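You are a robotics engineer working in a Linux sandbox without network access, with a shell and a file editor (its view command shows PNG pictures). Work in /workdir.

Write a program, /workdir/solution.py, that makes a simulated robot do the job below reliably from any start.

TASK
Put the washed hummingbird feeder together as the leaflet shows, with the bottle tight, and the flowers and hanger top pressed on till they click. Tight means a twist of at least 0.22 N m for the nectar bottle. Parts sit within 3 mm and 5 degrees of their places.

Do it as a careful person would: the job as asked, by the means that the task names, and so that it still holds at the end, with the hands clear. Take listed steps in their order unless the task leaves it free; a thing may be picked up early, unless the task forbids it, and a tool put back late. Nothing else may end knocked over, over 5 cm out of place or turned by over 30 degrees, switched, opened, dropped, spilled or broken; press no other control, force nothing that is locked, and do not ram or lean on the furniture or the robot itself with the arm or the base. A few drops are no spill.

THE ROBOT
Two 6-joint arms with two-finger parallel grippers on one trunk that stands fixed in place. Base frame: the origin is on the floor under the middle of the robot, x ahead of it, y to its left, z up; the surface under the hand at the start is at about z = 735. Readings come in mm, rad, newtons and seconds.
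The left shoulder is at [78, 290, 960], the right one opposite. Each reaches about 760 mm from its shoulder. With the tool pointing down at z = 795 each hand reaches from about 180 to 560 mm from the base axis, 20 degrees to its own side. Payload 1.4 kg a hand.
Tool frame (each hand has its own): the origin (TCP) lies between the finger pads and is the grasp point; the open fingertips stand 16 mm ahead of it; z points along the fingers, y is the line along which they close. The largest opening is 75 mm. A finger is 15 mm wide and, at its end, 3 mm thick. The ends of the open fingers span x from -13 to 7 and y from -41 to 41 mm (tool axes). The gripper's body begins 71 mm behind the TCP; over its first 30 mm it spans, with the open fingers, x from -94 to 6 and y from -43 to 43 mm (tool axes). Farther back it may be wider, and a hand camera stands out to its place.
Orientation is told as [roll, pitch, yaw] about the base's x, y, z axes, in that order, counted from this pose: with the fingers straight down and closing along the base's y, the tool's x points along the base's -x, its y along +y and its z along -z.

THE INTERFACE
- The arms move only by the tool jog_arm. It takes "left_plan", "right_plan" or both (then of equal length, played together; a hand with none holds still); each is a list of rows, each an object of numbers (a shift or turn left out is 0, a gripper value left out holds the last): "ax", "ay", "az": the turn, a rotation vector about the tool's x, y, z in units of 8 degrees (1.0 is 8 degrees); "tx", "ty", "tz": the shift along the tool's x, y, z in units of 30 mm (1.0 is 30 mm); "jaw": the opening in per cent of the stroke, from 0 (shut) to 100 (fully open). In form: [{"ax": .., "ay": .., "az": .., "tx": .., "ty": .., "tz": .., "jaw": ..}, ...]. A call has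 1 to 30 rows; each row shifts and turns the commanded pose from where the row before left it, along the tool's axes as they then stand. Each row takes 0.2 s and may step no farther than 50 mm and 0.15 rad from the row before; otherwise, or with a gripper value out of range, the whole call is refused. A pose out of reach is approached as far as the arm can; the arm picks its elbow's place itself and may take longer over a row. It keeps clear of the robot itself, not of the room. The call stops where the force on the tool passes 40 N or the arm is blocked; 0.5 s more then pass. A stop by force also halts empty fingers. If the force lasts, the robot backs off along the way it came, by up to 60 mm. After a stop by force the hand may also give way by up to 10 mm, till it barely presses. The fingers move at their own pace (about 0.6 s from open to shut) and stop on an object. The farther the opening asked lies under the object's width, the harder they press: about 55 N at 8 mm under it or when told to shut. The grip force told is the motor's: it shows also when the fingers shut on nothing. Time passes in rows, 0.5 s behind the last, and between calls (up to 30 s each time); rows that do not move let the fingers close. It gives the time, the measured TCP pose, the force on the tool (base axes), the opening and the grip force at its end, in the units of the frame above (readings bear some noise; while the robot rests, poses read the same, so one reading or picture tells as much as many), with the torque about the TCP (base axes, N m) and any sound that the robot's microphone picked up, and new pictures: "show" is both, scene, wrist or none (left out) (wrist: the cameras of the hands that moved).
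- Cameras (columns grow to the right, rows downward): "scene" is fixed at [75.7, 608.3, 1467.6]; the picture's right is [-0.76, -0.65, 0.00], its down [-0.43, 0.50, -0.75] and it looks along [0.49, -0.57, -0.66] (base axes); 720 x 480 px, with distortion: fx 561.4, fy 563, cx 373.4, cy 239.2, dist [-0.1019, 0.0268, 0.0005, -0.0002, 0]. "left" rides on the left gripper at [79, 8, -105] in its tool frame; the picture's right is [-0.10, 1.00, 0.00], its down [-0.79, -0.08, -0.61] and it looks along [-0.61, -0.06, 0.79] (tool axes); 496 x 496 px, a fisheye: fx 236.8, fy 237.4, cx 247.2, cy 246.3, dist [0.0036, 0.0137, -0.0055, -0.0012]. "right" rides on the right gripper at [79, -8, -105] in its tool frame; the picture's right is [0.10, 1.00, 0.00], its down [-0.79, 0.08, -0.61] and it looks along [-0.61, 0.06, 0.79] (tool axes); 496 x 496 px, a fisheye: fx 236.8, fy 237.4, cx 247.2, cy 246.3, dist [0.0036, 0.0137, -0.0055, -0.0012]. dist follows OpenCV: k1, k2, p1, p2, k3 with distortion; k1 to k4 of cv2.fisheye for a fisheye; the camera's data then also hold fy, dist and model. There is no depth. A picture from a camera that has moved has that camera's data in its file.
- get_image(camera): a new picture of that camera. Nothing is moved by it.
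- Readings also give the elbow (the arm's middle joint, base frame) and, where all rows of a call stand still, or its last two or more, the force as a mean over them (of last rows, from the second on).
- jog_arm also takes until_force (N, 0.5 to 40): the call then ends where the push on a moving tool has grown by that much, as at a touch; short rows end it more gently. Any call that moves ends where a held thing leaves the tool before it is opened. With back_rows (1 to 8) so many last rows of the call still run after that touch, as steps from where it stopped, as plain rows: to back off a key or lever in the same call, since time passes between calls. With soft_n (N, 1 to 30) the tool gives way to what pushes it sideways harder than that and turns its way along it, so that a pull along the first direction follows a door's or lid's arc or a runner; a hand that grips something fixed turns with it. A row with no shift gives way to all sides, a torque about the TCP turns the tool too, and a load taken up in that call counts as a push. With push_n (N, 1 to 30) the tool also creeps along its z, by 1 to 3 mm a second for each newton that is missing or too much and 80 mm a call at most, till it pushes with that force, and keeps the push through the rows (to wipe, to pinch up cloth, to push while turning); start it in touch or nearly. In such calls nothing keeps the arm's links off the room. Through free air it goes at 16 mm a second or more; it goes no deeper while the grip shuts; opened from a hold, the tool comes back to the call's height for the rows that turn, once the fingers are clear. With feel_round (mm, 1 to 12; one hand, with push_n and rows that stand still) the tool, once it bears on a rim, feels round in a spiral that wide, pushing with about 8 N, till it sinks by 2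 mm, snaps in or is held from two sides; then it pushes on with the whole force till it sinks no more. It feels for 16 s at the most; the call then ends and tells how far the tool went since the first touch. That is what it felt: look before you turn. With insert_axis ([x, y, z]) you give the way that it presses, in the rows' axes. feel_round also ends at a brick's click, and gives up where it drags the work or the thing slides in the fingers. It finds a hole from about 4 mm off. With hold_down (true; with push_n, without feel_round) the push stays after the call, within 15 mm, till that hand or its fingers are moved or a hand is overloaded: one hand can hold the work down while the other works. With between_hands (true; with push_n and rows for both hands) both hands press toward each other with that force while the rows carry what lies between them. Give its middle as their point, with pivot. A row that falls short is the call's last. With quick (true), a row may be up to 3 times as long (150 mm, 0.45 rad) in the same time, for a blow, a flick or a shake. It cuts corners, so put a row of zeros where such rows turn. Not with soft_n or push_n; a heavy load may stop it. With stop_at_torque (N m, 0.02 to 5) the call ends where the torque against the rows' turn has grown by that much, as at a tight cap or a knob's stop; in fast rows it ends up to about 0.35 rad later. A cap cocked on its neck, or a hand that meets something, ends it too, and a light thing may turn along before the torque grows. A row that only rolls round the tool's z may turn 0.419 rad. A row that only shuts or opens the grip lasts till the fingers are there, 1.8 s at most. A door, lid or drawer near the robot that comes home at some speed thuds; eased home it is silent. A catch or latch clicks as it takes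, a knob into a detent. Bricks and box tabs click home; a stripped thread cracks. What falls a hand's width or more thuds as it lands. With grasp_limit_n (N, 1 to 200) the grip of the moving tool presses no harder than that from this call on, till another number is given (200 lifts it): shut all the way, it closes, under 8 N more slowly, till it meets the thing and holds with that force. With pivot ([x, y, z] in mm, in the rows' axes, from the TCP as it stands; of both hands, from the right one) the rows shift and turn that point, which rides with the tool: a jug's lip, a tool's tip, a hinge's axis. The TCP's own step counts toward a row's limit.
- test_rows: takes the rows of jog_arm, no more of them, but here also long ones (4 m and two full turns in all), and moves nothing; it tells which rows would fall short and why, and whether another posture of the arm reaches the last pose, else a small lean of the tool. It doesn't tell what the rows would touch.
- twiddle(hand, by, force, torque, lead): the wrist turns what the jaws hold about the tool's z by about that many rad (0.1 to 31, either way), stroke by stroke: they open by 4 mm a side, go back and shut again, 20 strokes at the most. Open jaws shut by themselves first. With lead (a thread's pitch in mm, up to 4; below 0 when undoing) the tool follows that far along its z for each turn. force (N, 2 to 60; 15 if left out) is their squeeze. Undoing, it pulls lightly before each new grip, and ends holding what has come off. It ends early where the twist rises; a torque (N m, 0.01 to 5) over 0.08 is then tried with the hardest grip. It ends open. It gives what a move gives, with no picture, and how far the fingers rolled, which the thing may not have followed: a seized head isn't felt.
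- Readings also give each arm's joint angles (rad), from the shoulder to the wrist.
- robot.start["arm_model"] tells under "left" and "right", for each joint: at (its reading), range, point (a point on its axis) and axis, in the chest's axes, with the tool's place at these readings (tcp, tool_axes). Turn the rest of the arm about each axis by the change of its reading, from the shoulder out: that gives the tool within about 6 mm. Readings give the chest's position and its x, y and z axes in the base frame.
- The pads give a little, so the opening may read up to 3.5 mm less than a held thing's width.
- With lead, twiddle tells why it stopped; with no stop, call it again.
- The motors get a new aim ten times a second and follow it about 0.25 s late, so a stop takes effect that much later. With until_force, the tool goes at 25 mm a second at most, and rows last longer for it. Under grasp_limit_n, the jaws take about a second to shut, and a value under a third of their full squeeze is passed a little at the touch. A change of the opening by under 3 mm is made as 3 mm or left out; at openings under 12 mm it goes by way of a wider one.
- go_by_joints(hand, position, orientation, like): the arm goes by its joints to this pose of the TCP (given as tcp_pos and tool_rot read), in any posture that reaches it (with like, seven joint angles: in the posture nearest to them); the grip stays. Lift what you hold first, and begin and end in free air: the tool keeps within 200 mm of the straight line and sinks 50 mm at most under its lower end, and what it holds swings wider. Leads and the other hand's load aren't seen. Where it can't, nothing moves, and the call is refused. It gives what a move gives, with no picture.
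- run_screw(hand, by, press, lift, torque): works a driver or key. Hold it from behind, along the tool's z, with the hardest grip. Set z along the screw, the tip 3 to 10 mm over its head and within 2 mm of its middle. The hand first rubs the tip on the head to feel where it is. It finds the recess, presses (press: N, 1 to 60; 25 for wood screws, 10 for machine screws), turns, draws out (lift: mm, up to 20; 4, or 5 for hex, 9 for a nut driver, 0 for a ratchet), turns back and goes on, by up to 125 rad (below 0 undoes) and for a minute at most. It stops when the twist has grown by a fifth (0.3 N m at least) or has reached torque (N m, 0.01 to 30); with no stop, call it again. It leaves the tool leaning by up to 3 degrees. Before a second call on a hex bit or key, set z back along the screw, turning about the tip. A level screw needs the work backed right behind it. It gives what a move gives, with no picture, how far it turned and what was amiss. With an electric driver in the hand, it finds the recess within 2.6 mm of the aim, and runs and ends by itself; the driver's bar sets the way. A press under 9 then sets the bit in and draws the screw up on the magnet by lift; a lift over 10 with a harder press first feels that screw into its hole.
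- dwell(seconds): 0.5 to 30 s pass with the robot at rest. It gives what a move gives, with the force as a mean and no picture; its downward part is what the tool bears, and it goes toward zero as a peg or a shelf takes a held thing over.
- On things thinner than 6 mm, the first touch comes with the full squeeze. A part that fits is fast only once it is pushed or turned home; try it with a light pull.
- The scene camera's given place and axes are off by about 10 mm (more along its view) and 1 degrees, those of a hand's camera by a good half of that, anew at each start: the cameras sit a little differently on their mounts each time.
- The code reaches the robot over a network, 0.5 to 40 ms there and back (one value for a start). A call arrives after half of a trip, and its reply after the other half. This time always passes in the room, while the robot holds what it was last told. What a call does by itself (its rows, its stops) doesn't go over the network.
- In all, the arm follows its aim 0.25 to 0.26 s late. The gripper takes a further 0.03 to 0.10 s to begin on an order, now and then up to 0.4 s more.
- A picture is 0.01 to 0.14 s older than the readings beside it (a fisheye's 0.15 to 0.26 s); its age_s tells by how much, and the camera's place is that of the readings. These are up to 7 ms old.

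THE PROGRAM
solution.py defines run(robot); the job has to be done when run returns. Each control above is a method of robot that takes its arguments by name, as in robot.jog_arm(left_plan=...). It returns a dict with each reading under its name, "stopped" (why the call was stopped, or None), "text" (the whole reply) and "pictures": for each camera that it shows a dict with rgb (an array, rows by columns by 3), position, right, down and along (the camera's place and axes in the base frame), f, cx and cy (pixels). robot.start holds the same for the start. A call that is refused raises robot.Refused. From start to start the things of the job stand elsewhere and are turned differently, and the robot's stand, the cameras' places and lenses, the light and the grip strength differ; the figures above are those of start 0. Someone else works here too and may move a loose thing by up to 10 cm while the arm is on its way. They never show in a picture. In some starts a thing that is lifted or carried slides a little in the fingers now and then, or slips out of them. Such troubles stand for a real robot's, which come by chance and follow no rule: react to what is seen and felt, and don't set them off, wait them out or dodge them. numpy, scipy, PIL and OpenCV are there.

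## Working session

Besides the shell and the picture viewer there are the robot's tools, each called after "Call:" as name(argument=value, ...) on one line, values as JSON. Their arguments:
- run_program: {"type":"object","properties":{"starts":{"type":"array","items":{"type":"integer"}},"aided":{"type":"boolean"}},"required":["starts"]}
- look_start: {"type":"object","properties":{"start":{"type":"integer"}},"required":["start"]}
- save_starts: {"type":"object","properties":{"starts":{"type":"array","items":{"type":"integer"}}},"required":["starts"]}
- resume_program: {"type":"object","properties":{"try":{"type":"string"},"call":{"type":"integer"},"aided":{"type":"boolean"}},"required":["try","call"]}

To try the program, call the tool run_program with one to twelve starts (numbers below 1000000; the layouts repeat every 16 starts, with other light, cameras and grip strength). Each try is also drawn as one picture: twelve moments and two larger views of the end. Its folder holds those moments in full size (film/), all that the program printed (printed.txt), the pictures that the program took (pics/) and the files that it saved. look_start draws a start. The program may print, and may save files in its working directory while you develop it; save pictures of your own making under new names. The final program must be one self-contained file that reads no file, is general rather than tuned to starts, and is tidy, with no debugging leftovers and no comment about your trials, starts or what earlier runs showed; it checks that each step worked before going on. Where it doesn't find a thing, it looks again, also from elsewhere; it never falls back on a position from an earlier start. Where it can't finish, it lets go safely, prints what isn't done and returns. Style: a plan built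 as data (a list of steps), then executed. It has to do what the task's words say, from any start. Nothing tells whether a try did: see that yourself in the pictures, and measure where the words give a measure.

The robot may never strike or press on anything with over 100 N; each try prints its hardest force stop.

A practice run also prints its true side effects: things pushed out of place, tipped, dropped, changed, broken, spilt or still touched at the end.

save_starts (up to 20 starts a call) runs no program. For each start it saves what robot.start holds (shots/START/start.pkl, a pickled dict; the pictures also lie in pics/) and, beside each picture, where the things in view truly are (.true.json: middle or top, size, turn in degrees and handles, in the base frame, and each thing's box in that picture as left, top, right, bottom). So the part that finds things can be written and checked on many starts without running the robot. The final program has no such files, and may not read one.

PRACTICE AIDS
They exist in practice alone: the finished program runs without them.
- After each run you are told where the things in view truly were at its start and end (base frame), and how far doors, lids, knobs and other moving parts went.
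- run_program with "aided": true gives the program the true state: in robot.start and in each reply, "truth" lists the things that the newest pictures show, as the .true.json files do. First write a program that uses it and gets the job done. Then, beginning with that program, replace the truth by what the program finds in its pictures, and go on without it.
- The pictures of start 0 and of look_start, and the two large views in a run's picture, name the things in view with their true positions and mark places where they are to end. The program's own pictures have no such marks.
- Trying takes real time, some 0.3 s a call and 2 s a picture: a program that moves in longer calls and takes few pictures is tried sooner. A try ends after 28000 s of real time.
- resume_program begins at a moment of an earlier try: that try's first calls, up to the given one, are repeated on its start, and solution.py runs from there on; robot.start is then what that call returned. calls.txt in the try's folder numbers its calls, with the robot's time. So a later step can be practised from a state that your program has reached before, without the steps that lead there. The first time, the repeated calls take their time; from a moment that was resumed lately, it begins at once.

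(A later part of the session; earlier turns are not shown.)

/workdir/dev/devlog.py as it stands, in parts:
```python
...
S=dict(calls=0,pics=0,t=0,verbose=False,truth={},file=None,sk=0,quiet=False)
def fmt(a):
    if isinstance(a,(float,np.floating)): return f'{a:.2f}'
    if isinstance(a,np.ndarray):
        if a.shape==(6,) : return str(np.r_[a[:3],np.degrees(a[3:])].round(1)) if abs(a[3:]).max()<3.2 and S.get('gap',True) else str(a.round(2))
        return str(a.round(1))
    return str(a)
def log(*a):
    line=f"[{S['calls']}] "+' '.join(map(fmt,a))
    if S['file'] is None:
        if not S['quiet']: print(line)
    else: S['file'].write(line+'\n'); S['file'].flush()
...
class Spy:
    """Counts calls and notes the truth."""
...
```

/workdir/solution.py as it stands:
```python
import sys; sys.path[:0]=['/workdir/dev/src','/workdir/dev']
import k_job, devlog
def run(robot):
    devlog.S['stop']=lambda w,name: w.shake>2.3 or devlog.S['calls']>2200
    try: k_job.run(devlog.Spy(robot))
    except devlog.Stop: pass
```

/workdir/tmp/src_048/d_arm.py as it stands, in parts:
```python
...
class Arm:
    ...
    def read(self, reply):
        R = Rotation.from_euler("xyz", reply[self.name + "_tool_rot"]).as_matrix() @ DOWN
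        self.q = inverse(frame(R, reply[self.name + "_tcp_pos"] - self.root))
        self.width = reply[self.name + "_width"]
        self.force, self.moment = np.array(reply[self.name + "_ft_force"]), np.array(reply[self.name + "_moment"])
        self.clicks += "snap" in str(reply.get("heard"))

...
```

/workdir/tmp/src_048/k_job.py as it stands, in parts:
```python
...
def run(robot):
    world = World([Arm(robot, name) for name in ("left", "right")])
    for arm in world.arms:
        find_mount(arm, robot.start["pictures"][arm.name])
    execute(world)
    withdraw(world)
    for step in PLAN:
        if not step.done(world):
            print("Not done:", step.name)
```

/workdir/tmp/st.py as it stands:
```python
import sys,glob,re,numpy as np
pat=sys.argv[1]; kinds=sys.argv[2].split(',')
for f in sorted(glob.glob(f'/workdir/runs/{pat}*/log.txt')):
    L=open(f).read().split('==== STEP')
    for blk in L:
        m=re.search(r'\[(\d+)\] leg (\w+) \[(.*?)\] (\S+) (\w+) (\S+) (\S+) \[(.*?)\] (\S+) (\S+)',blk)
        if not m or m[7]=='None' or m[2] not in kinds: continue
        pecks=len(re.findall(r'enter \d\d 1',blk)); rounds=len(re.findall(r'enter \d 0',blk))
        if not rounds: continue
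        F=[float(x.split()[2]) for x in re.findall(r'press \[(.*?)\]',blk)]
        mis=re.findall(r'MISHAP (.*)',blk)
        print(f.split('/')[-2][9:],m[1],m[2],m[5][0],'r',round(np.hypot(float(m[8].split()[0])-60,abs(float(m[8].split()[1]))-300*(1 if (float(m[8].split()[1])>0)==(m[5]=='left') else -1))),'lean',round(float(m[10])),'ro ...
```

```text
    log("flaws", arm.name, len(sightings), agree, str(S.get("res", np.zeros((1, 1))).std(0)), str(np.degrees(arm.flaws[:6])), arm.flaws[12:], gap(dish, found))  # dev
    ~~~^^^^^^^^^^^^^^^^^^^^^^^^^^^^^^^^^^^^^^^^^^^^^^^^^^^^^^^^^^^^^^^^^^^^^^^^^^^^^^^^^^^^^^^^^^^^^^^^^^^^^^^^^^^^^^^^^^^^^^^^^^^^^^^^^^^^^^^^^^^^^^^^^^^^^^^^
  File "/workdir/dev/devlog.py", line 12, in log
    line=f"[{S['calls']}] "+' '.join(map(fmt,a))
                            ~~~~~~~~^^^^^^^^^^^^
  File "/workdir/dev/devlog.py", line 9, in fmt
    return str(a.round(1))
               ~~~~~~~^^^
numpy._core._exceptions._UFuncOutputCastingError: Cannot cast ufunc 'multiply' output from dtype('float64') to dtype('bool') with casting rule 'same_kind'

start 62: the program crashed; ended at 70 s after 25 calls; force stops 0; side effects: none; picture: runs/048_start62/film.png
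truly, at the start (base frame, mm): nectar dish middle [600.0, 90.0, 773.0], turned -90.0 degrees; feeder cover middle [676.0, 413.0, 758.0], turned -179.0 degrees; perch middle [502.0, 433.0, 754.0], turned -3.0 degrees; perch middle [518.0, 330.0, 754.0], turned -180.0 degrees; perch middle [581.0, 230.0, 754.0], turned -166.0 degrees; perch middle [446.0, 405.0, 754.0], turned -180.0 degrees; perch middle [446.0, 330.0, 754.0], turned -180.0 degrees; perch middle [358.0, 275.0, 742.0], turned -134.0 degrees; feeding flower middle [471.0, -46.0, 755.0], turned -16.0 degrees; feeding flower middle [394.0, -115.0, 746.0], turned 69.0 degrees; feeding flower middle [715.0, -189.0, 755.0], turned 79.0 degrees; feeding flower middle [388.0, -266.0, 743.0], turned 179.0 degrees; feeding flower middle [551.0, -163.0, 755.0], turned -176.0 degrees; feeding flower middle [530.0, -259.0, 755.0], turned -134.0 degrees; nectar bottle middle [590.0, -96.0, 774.0], turned 35.0 degrees; hanger top middle [635.0, -229.0, 769.0], turned -35.0 degrees
truly, at the end (base frame, mm): nectar dish middle [600.0, 90.0, 773.0], turned -90.0 degrees; feeder cover middle [676.0, 413.0, 758.0], turned -179.0 degrees; perch middle [502.0, 433.0, 754.0], turned -3.0 degrees; perch middle [518.0, 330.0, 754.0], turned -180.0 degrees; perch middle [581.0, 230.0, 754.0], turned -166.0 degrees; perch middle [446.0, 405.0, 754.0], turned -180.0 degrees; perch middle [446.0, 330.0, 754.0], turned -180.0 degrees; perch middle [358.0, 275.0, 742.0], turned -134.0 degrees; feeding flower middle [471.0, -46.0, 755.0], turned -16.0 degrees; feeding flower middle [394.0, -115.0, 746.0], turned 69.0 degrees; feeding flower middle [715.0, -189.0, 755.0], turned 79.0 degrees; feeding flower middle [388.0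, -266.0, 743.0], turned 179.0 degrees; feeding flower middle [551.0, -163.0, 755.0], turned -176.0 degrees; feeding flower middle [530.0, -259.0, 755.0], turned -134.0 degrees; nectar bottle middle [590.0, -96.0, 774.0], turned 35.0 degrees; hanger top middle [635.0, -229.0, 769.0], turned -35.0 degrees
Traceback (most recent call last):
  File "solution.py", line 5, in run
    try: k_job.run(devlog.Spy(robot))
         ~~~~~~~~~^^^^^^^^^^^^^^^^^^^
  File "/workdir/dev/src/k_job.py", line 190, in run
    execute(world)
    ~~~~~~~^^^^^^^
  File "/workdir/dev/src/k_job.py", line 165, in execute
    step.act(world)
    ~~~~~~~~^^^^^^^
  File "/workdir/dev/src/k_job.py", line 118, in get_to_know
    calibrate(world, arm)
    ~~~~~~~~~^^^^^^^^^^^^
  File "/workdir/dev/src/h_start.py", line 107, in calibrate
    log("flaws", arm.name, len(sightings), agree, str(S.get("res", np.zeros((1, 1))).std(0)), str(np.degrees(arm.flaws[:6])), arm.flaws[12:], gap(dish, found))  # dev
    ~~~^^^^^^^^^^^^^^^^^^^^^^^^^^^^^^^^^^^^^^^^^^^^^^^^^^^^^^^^^^^^^^^^^^^^^^^^^^^^^^^^^^^^^^^^^^^^^^^^^^^^^^^^^^^^^^^^^^^^^^^^^^^^^^^^^^^^^^^^^^^^^^^^^^^^^^^^
  File "/workdir/dev/devlog.py", line 12, in log
    line=f"[{S['calls']}] "+' '.join(map(fmt,a))
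                            ~~~~~~~~^^^^^^^^^^^^
  File "/workdir/dev/devlog.py", line 9, in fmt
    return str(a.round(1))
               ~~~~~~~^^^
numpy._core._exceptions._UFuncOutputCastingError: Cannot cast ufunc 'multiply' output from dtype('float64') to dtype('bool') with casting rule 'same_kind'

start 63: the program crashed; ended at 63 s after 25 calls; force stops 0; side effects: none; picture: runs/048_start63/film.png
truly, at the start (base frame, mm): nectar dish middle [600.0, 40.0, 773.0], turned -90.0 degrees; feeder cover middle [640.0, 285.0, 758.0], turned -90.0 degrees; perch middle [495.0, 293.0, 754.0], turned 48.0 degrees; perch middle [369.0, 295.0, 742.0], turned -52.0 degrees; perch middle [521.0, 204.0, 754.0], turned 33.0 degrees; perch middle [446.0, 355.0, 754.0], turned -180.0 degrees; perch middle [509.0, 419.0, 749.0], turned 80.0 degrees; perch middle [446.0, 155.0, 754.0], turned 110.0 degrees; feeding flower middle [518.0, -144.0, 755.0], turned -39.0 degrees; feeding flower middle [400.0, -333.0, 743.0], turned -170.0 degrees; feeding flower middle [457.0, -96.0, 755.0], turned -11.0 degrees; feeding flower middle [358.0, -282.0, 743.0], turned 127.0 degrees; feeding flower middle [567.0, -374.0, 743.0], turned 10.0 degrees; feeding flower middle [750.0, -239.0, 743.0], turned 105.0 degrees; nectar bottle middle [609.0, -152.0, 774.0], turned 35.0 degrees; hanger top middle [662.0, -289.0, 769.0], turned 70.0 degrees
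truly, at the end (base frame, mm): nectar dish middle [600.0, 40.0, 773.0], turned -90.0 degrees; feeder cover middle [640.0, 285.0, 758.0], turned -90.0 degrees; perch middle [495.0, 293.0, 754.0], turned 48.0 degrees; perch middle [369.0, 295.0, 742.0], turned -52.0 degrees; perch middle [521.0, 204.0, 754.0], turned 33.0 degrees; perch middle [446.0, 355.0, 754.0], turned -180.0 degrees; perch middle [509.0, 419.0, 749.0], turned 80.0 degrees; perch middle [446.0, 155.0, 754.0], turned 110.0 degrees; feeding flower middle [518.0, -144.0, 755.0], turned -39.0 degrees; feeding flower middle [400.0, -333.0, 743.0], turned -170.0 degrees; feeding flower middle [457.0, -96.0, 755.0], turned -11.0 degrees; feeding flower middle [358.0, -282.0, 743.0], turned 127.0 degrees; feeding flower middle [567.0, -374.0, 743.0], turned 10.0 degrees; feeding flower middle [750.0, -239.0, 743.0], turned 105.0 degrees; nectar bottle middle [609.0, -152.0, 774.0], turned 35.0 degrees; hanger top middle [662.0, -289.0, 769.0], turned 70.0 degrees
Traceback (most recent call last):
  File "solution.py", line 5, in run
    try: k_job.run(devlog.Spy(robot))
         ~~~~~~~~~^^^^^^^^^^^^^^^^^^^
  File "/workdir/dev/src/k_job.py", line 190, in run
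    execute(world)
    ~~~~~~~^^^^^^^
  File "/workdir/dev/src/k_job.py", line 165, in execute
    step.act(world)
    ~~~~~~~~^^^^^^^
  File "/workdir/dev/src/k_job.py", line 118, in get_to_know
    calibrate(world, arm)
    ~~~~~~~~~^^^^^^^^^^^^
  File "/workdir/dev/src/h_start.py", line 107, in calibrate
    log("flaws", arm.name, len(sightings), agree, str(S.get("res", np.zeros((1, 1))).std(0)), str(np.degrees(arm.flaws[:6])), arm.flaws[12:], gap(dish, found))  # dev
    ~~~^^^^^^^^^^^^^^^^^^^^^^^^^^^^^^^^^^^^^^^^^^^^^^^^^^^^^^^^^^^^^^^^^^^^^^^^^^^^^^^^^^^^^^^^^^^^^^^^^^^^^^^^^^^^^^^^^^^^^^^^^^^^^^^^^^^^^^^^^^^^^^^^^^^^^^^^
  File "/workdir/dev/devlog.py", line 12, in log
    line=f"[{S['calls']}] "+' '.join(map(fmt,a))
                            ~~~~~~~~^^^^^^^^^^^^
  File "/workdir/dev/devlog.py", line 9, in fmt
    return str(a.round(1))
               ~~~~~~~^^^
numpy._core._exceptions._UFuncOutputCastingError: Cannot cast ufunc 'multiply' output from dtype('float64') to dtype('bool') with casting rule 'same_kind'

start 52: the program crashed; ended at 58 s after 23 calls; force stops 0; side effects: none; picture: runs/048_start52/film.png
truly, at the start (base frame, mm): nectar dish middle [634.0, 47.0, 773.0], turned 4.0 degrees; feeder cover middle [640.0, 413.0, 758.0], turned -167.0 degrees; perch middle [519.0, 411.0, 754.0], turned 76.0 degrees; perch middle [452.0, 331.0, 754.0], turned 80.0 degrees; perch middle [546.0, 219.0, 754.0], turned 157.0 degrees; perch middle [459.0, 420.0, 754.0], turned 162.0 degrees; perch middle [386.0, 327.0, 742.0], turned 118.0 degrees; perch middle [397.0, -34.0, 749.0], turned 87.0 degrees; feeding flower middle [481.0, -33.0, 755.0], turned 2.0 degrees; feeding flower middle [365.0, -245.0, 743.0], turned -152.0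 degrees; feeding flower middle [573.0, -298.0, 743.0], turned -95.0 degrees; feeding flower middle [752.0, -182.0, 743.0], turned 145.0 degrees; feeding flower middle [423.0, -295.0, 743.0], turned 68.0 degrees; feeding flower middle [520.0, -291.0, 743.0], turned 153.0 degrees; nectar bottle middle [700.0, -109.0, 774.0], turned -83.0 degrees; hanger top middle [606.0, -127.0, 769.0], turned -35.0 degrees
truly, at the end (base frame, mm): nectar dish middle [634.0, 47.0, 773.0], turned 4.0 degrees; feeder cover middle [640.0, 413.0, 758.0], turned -167.0 degrees; perch middle [519.0, 411.0, 754.0], turned 76.0 degrees; perch middle [452.0, 331.0, 754.0], turned 80.0 degrees; perch middle [546.0, 219.0, 754.0], turned 157.0 degrees; perch middle [459.0, 420.0, 754.0], turned 162.0 degrees; perch middle [386.0, 327.0, 742.0], turned 118.0 degrees; perch middle [397.0, -34.0, 749.0], turned 87.0 degrees; feeding flower middle [481.0, -33.0, 755.0], turned 2.0 degrees; feeding flower middle [365.0, -245.0, 743.0], turned -152.0 degrees; feeding flower middle [573.0, -298.0, 743.0], turned -95.0 degrees; feeding flower middle [752.0, -182.0, 743.0], turned 145.0 degrees; feeding flower middle [423.0, -295.0, 743.0], turned 68.0 degrees; feeding flower middle [520.0, -291.0, 743.0], turned 153.0 degrees; nectar bottle middle [700.0, -109.0, 774.0], turned -83.0 degrees; hanger top middle [606.0, -127.0, 769.0], turned -35.0 degrees
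Traceback (most recent call last):
  File "solution.py", line 5, in run
    try: k_job.run(devlog.Spy(robot))
         ~~~~~~~~~^^^^^^^^^^^^^^^^^^^
  File "/workdir/dev/src/k_job.py", line 190, in run
    execute(world)
    ~~~~~~~^^^^^^^
  File "/workdir/dev/src/k_job.py", line 165, in execute
    step.act(world)
    ~~~~~~~~^^^^^^^
  File "/workdir/dev/src/k_job.py", line 118, in get_to_know
    calibrate(world, arm)
    ~~~~~~~~~^^^^^^^^^^^^
  File "/workdir/dev/src/h_start.py", line 107, in calibrate
    log("flaws", arm.name, len(sightings), agree, str(S.get("res", np.zeros((1, 1))).std(0)), str(np.degrees(arm.flaws[:6])), arm.flaws[12:], gap(dish, found))  # dev
    ~~~^^^^^^^^^^^^^^^^^^^^^^^^^^^^^^^^^^^^^^^^^^^^^^^^^^^^^^^^^^^^^^^^^^^^^^^^^^^^^^^^^^^^^^^^^^^^^^^^^^^^^^^^^^^^^^^^^^^^^^^^^^^^^^^^^^^^^^^^^^^^^^^^^^^^^^^^
  File "/workdir/dev/devlog.py", line 12, in log
    line=f"[{S['calls']}] "+' '.join(map(fmt,a))
                            ~~~~~~~~^^^^^^^^^^^^
  File "/workdir/dev/devlog.py", line 9, in fmt
    return str(a.round(1))
               ~~~~~~~^^^
numpy._core._exceptions._UFuncOutputCastingError: Cannot cast ufunc 'multiply' output from dtype('float64') to dtype('bool') with casting rule 'same_kind'

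start 61: the program crashed; ended at 63 s after 24 calls; force stops 0; side effects: none; picture: runs/048_start61/film.png
truly, at the start (base frame, mm): nectar dish middle [646.0, 109.0, 773.0], turned -89.0 degrees; feeder cover middle [639.0, 397.0, 758.0], turned -168.0 degrees; perch middle [518.0, 405.0, 754.0], turned -180.0 degrees; perch middle [518.0, 330.0, 754.0], turned 180.0 degrees; perch middle [575.0, 259.0, 754.0], turned 132.0 degrees; perch middle [455.0, 425.0, 754.0], turned 58.0 degrees; perch middle [358.0, 428.0, 742.0], turned -38.0 degrees; perch middle [395.0, 163.0, 751.0], turned 105.0 degrees; feeding flower middle [510.0, -119.0, 755.0], turned -83.0 degrees; feeding flower middle [780.0, -211.0, 743.0], turned -36.0 degrees; feeding flower middle [452.0, -74.0, 755.0], turned -79.0 degrees; feeding flower middle [376.0, -163.0, 743.0], turned -97.0 degrees; feeding flower middle [455.0, -318.0, 743.0], turned 129.0 degrees; feeding flower middle [573.0, -300.0, 743.0], turned 52.0 degrees; nectar bottle middle [601.0, -52.0, 774.0], turned -158.0 degrees; hanger top middle [591.0, -223.0, 769.0], turned 75.0 degrees
truly, at the end (base frame, mm): nectar dish middle [646.0, 109.0, 773.0], turned -89.0 degrees; feeder cover middle [639.0, 397.0, 758.0], turned -168.0 degrees; perch middle [518.0, 405.0, 754.0], turned -180.0 degrees; perch middle [518.0, 330.0, 754.0], turned 180.0 degrees; perch middle [575.0, 259.0, 754.0], turned 132.0 degrees; perch middle [455.0, 425.0, 754.0], turned 58.0 degrees; perch middle [358.0, 428.0, 742.0], turned -38.0 degrees; perch middle [395.0, 163.0, 751.0], turned 105.0 degrees; feeding flower middle [510.0, -119.0, 755.0], turned -83.0 degrees; feeding flower middle [780.0, -211.0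, 743.0], turned -36.0 degrees; feeding flower middle [452.0, -74.0, 755.0], turned -79.0 degrees; feeding flower middle [376.0, -163.0, 743.0], turned -97.0 degrees; feeding flower middle [455.0, -318.0, 743.0], turned 129.0 degrees; feeding flower middle [573.0, -300.0, 743.0], turned 52.0 degrees; nectar bottle middle [601.0, -52.0, 774.0], turned -158.0 degrees; hanger top middle [591.0, -223.0, 769.0], turned 75.0 degrees
Traceback (most recent call last):
  File "solution.py", line 5, in run
    try: k_job.run(devlog.Spy(robot))
         ~~~~~~~~~^^^^^^^^^^^^^^^^^^^
  File "/workdir/dev/src/k_job.py", line 190, in run
    execute(world)
    ~~~~~~~^^^^^^^
  File "/workdir/dev/src/k_job.py", line 165, in execute
    step.act(world)
    ~~~~~~~~^^^^^^^
  File "/workdir/dev/src/k_job.py", line 118, in get_to_know
    calibrate(world, arm)
    ~~~~~~~~~^^^^^^^^^^^^
  File "/workdir/dev/src/h_start.py", line 107, in calibrate
    log("flaws", arm.name, len(sightings), agree, str(S.get("res", np.zeros((1, 1))).std(0)), str(np.degrees(arm.flaws[:6])), arm.flaws[12:], gap(dish, found))  # dev
    ~~~^^^^^^^^^^^^^^^^^^^^^^^^^^^^^^^^^^^^^^^^^^^^^^^^^^^^^^^^^^^^^^^^^^^^^^^^^^^^^^^^^^^^^^^^^^^^^^^^^^^^^^^^^^^^^^^^^^^^^^^^^^^^^^^^^^^^^^^^^^^^^^^^^^^^^^^^
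  File "/workdir/dev/devlog.py", line 12, in log
    line=f"[{S['calls']}] "+' '.join(map(fmt,a))
                            ~~~~~~~~^^^^^^^^^^^^
  File "/workdir/dev/devlog.py", line 9, in fmt
    return str(a.round(1))
               ~~~~~~~^^^
numpy._core._exceptions._UFuncOutputCastingError: Cannot cast ufunc 'multiply' output from dtype('float64') to dtype('bool') with casting rule 'same_kind'

start 56: the program crashed; ended at 58 s after 23 calls; force stops 0; side effects: none; picture: runs/048_start56/film.png
truly, at the start (base frame, mm): nectar dish middle [600.0, 40.0, 773.0], turned -90.0 degrees; feeder cover middle [640.0, 285.0, 758.0], turned -90.0 degrees; perch middle [518.0, 355.0, 754.0], turned 180.0 degrees; perch middle [387.0, 274.0, 749.0], turned -86.0 degrees; perch middle [508.0, 175.0, 754.0], turned -150.0 degrees; perch middle [444.0, 357.0, 754.0], turned -120.0 degrees; perch middle [429.0, 428.0, 742.0], turned -44.0 degrees; perch middle [393.0, 80.0, 751.0], turned 131.0 degrees; feeding flower middle [501.0, -116.0, 755.0], turned -172.0 degrees; feeding flower middle [448.0, -209.0, 755.0], turned -83.0 degrees; feeding flower middle [580.0, -192.0, 755.0], turned -96.0 degrees; feeding flower middle [721.0, -229.0, 755.0], turned -84.0 degrees; feeding flower middle [489.0, -349.0, 743.0], turned 173.0 degrees; feeding flower middle [406.0, -313.0, 755.0], turned 143.0 degrees; nectar bottle middle [658.0, -95.0, 774.0], turned -64.0 degrees; hanger top middle [596.0, -329.0, 767.0], turned -146.0 degrees
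truly, at the end (base frame, mm): nectar dish middle [600.0, 40.0, 773.0], turned -90.0 degrees; feeder cover middle [640.0, 285.0, 758.0], turned -90.0 degrees; perch middle [518.0, 355.0, 754.0], turned 180.0 degrees; perch middle [387.0, 274.0, 749.0], turned -86.0 degrees; perch middle [508.0, 175.0, 754.0], turned -150.0 degrees; perch middle [444.0, 357.0, 754.0], turned -120.0 degrees; perch middle [429.0, 428.0, 742.0], turned -44.0 degrees; perch middle [393.0, 80.0, 751.0], turned 131.0 degrees; feeding flower middle [501.0, -116.0, 755.0], turned -172.0 degrees; feeding flower middle [448.0, -209.0, 755.0], turned -83.0 degrees; feeding flower middle [580.0, -192.0, 755.0], turned -96.0 degrees; feeding flower middle [721.0, -229.0, 755.0], turned -84.0 degrees; feeding flower middle [489.0, -349.0, 743.0], turned 173.0 degrees; feeding flower middle [406.0, -313.0, 755.0], turned 143.0 degrees; nectar bottle middle [658.0, -95.0, 774.0], turned -64.0 degrees; hanger top middle [596.0, -329.0, 767.0], turned -146.0 degrees
Traceback (most recent call last):
  File "solution.py", line 5, in run
    try: k_job.run(devlog.Spy(robot))
         ~~~~~~~~~^^^^^^^^^^^^^^^^^^^
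  File "/workdir/dev/src/k_job.py", line 190, in run
    execute(world)
    ~~~~~~~^^^^^^^
  File "/workdir/dev/src/k_job.py", line 165, in execute
    step.act(world)
    ~~~~~~~~^^^^^^^
  File "/workdir/dev/src/k_job.py", line 118, in get_to_know
    calibrate(world, arm)
    ~~~~~~~~~^^^^^^^^^^^^
  File "/workdir/dev/src/h_start.py", line 107, in calibrate
    log("flaws", arm.name, len(sightings), agree, str(S.get("res", np.zeros((1, 1))).std(0)), str(np.degrees(arm.flaws[:6])), arm.flaws[12:], gap(dish, found))  # dev
    ~~~^^^^^^^^^^^^^^^^^^^^^^^^^^^^^^^^^^^^^^^^^^^^^^^^^^^^^^^^^^^^^^^^^^^^^^^^^^^^^^^^^^^^^^^^^^^^^^^^^^^^^^^^^^^^^^^^^^^^^^^^^^^^^^^^^^^^^^^^^^^^^^^^^^^^^^^^
  File "/workdir/dev/devlog.py", line 12, in log
    line=f"[{S['calls']}] "+' '.join(map(fmt,a))
                            ~~~~~~~~^^^^^^^^^^^^
  File "/workdir/dev/devlog.py", line 9, in fmt
    return str(a.round(1))
               ~~~~~~~^^^
numpy._core._exceptions._UFuncOutputCastingError: Cannot cast ufunc 'multiply' output from dtype('float64') to dtype('bool') with casting rule 'same_kind'
```

```bash
cd /workdir; python3 - <<'EOF'
p='/workdir/dev/devlog.py'; s=open(p).read()
s=s.replace("    if isinstance(a,np.ndarray):\n","    if isinstance(a,np.ndarray):\n        if a.dtype==bool: return ''.join('01'[int(x)] for x in a.ravel())\n")
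open(p,'w').write(s)
EOF
cat > dev/stub.py <<'EOF'
import sys,traceback,io,contextlib; sys.path[:0]=['/workdir/dev/src','/workdir/dev']
import k_job, devlog
def run(robot):
    devlog.S['stop']=lambda w,name: w.shake>2.3 or devlog.S['calls']>LIMIT
    out=io.StringIO()
    try:
        with contextlib.redirect_stdout(out): k_job.run(devlog.Spy(robot))
    except devlog.Stop: print('STOPPED')
    except Exception as e:
        devlog.log('CRASH',traceback.format_exc()); print('CRASH',repr(e)[:100])
    print(len(out.getvalue().splitlines()),'mishaps;',[l[10:30] for l in out.getvalue().splitlines() if l.startswith('Not done')][:1])
LIMIT=2200
EOF
cp dev/stub.py solution.py; rm -rf runs/048_*
```

```text
(no output)
```

Call:
run_program(starts=[48], aided=true)

```text
start 48: the program ran to its end; ended at 1969 s after 1132 calls; force stops 0; side effects: none; picture: runs/049_start48/film.png
truly, at the start (base frame, mm): nectar dish middle [613.0, -9.0, 773.0], turned 98.0 degrees; feeder cover middle [640.0, 235.0, 758.0], turned -90.0 degrees; perch middle [518.0, 305.0, 754.0], turned 180.0 degrees; perch middle [366.0, 256.0, 742.0], turned -111.0 degrees; perch middle [577.0, 127.0, 754.0], turned -78.0 degrees; perch middle [431.0, 265.0, 754.0], turned -18.0 degrees; perch middle [498.0, 375.0, 747.0], turned -30.0 degrees; perch middle [353.0, -66.0, 742.0], turned 100.0 degrees; feeding flower middle [515.0, -201.0, 755.0], turned -163.0 degrees; feeding flower middle [477.0, -289.0, 755.0], turned 21.0 degrees; feeding flower middle [498.0, -393.0, 743.0], turned 173.0 degrees; feeding flower middle [601.0, -395.0, 743.0], turned 34.0 degrees; feeding flower middle [391.0, -262.0, 743.0], turned -143.0 degrees; feeding flower middle [517.0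, -337.0, 755.0], turned -179.0 degrees; nectar bottle middle [655.0, -200.0, 814.0], turned -90.0 degrees; hanger top middle [602.0, -273.0, 769.0], turned -9.0 degrees
truly, at the end (base frame, mm): nectar dish middle [488.0, -8.0, 773.0], turned 10.0 degrees; feeder cover middle [488.0, -7.0, 777.0], turned -170.0 degrees; perch middle [579.0, 8.0, 758.0], turned 10.0 degrees; perch middle [456.0, -94.0, 758.0], turned -110.0 degrees; perch middle [520.0, 79.0, 758.0], turned 69.0 degrees; perch middle [546.0, -78.0, 758.0], turned -50.0 degrees; perch middle [397.0, -23.0, 758.0], turned -170.0 degrees; perch middle [429.0, 63.0, 758.0], turned 131.0 degrees; feeding flower middle [471.0, -51.0, 784.0], turned 125.0 degrees; feeding flower middle [458.0, 29.0, 784.0], turned 147.0 degrees; feeding flower middle [504.0, 37.0, 784.0], turned -93.0 degrees; feeding flower middle [534.0, 1.0, 784.0], turned 54.0 degrees; feeding flower middle [441.0, -15.0, 784.0], turned -145.0 degrees; feeding flower middle [518.0, -44.0, 784.0], turned 169.0 degrees; nectar bottle middle [488.0, -8.0, 855.0], turned -99.0 degrees; hanger top middle [488.0, -8.0, 932.0], turned 21.0 degrees
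0 mishaps; []
```

```bash
cd /workdir; python3 tmp/st.py 049_start48 perch,flower,cover,bottle,hanger 2>&1 | tail -20 | cut -c1-200; grep "width" runs/049_start48/log.txt | awk '{printf "%s/%s ", $3,$4}'; echo; tail -3 runs/049_start48/log.txt | cut -c1-150; grep "STEP" runs/049_start48/log.txt | tail -1
```

```text
48 175 perch l r 475 lean 0 rounds 2 pecks 2 n 1 Fmax 3.4 blk 0 snap 0 
48 232 perch r r 487 lean 5 rounds 3 pecks 1 n 1 Fmax 5.3 blk 0 snap 0 
48 288 perch l r 473 lean 0 rounds 4 pecks 1 n 1 Fmax 3.6 blk 0 snap 0 
48 320 perch l r 416 lean 25 rounds 3 pecks 1 n 1 Fmax 4.3 blk 0 snap 0 
48 372 perch l r 472 lean 25 rounds 3 pecks 1 n 1 Fmax 4.4 blk 0 snap 0 
48 430 perch l r 474 lean 5 rounds 3 pecks 3 n 1 Fmax 4.9 blk 0 snap 0 
48 461 cover l r 495 lean 30 rounds 2 pecks 1 n 1 Fmax 3.7 blk 0 snap 0 
48 488 flower r r 484 lean 1 rounds 3 pecks 1 n 5 Fmax 16.1 blk 0 snap 1 
48 516 flower r r 462 lean 5 rounds 3 pecks 1 n 5 Fmax 16.3 blk 0 snap 1 
48 546 flower r r 494 lean 0 rounds 3 pecks 1 n 5 Fmax 15.9 blk 0 snap 1 
48 576 flower r r 529 lean 15 rounds 2 pecks 1 n 5 Fmax 14.4 blk 0 snap 1 
48 604 flower r r 536 lean 20 rounds 2 pecks 4 n 5 Fmax 15.6 blk 0 snap 1 
48 639 flower r r 554 lean 20 rounds 3 pecks 3 n 5 Fmax 15.4 blk 0 snap 1 
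48 671 bottle r r 505 lean 35 rounds 2 pecks 5 n 0 Fmax 0 blk 0 snap 0 
48 1095 hanger r r 518 lean 25 rounds 4 pecks 1 n 8 Fmax 20.7 blk 0 snap 1 
15.60/15.90 15.00/15.90 21.80/21.80 21.10/21.80 15.30/15.90 14.60/15.90 15.60/15.90 15.00/15.90 15.60/15.90 15.00/15.90 15.60/15.90 15.00/15.90 21.80/21.80 21.10/21.80 15.60/15.90 15.00/15.90 15.60/15.90 15.00/15.90 21.80/21.80 21.10/21.80 15.60/15.90 15.00/15.90 21.40/21.80 21.10/21.80 15.60/15.90 15.00/15.90 36.40/38 35.70/38 27.20/28.30 26.50/28.30 28.20/28.30 27.50/28.30 28.20/28.30 27.50/28.30 27.90/28.30 27.20/28.30 27.90/28.30 26.90/28.30 27.90/28.30 27.20/28.30 55.40/55 54.70/55 55.40/55 54.70/55 
[1130]     fine 0.58 223 [ 0.4  0.2 -0.4  0.1  0.1 -0. ]
[1130]     follow hanger 0.64 0.63 159 [-0.3  0.2 -0.  -0.3 -0.1  3.2]
[1130]   seated ('hanger', 0) [-0.3  0.2 -0.  -0.3 -0.1  0. ]
[1093] ==== STEP click the hanger top onto the bottle t 1891.20 cpu 296 wall 1529
```

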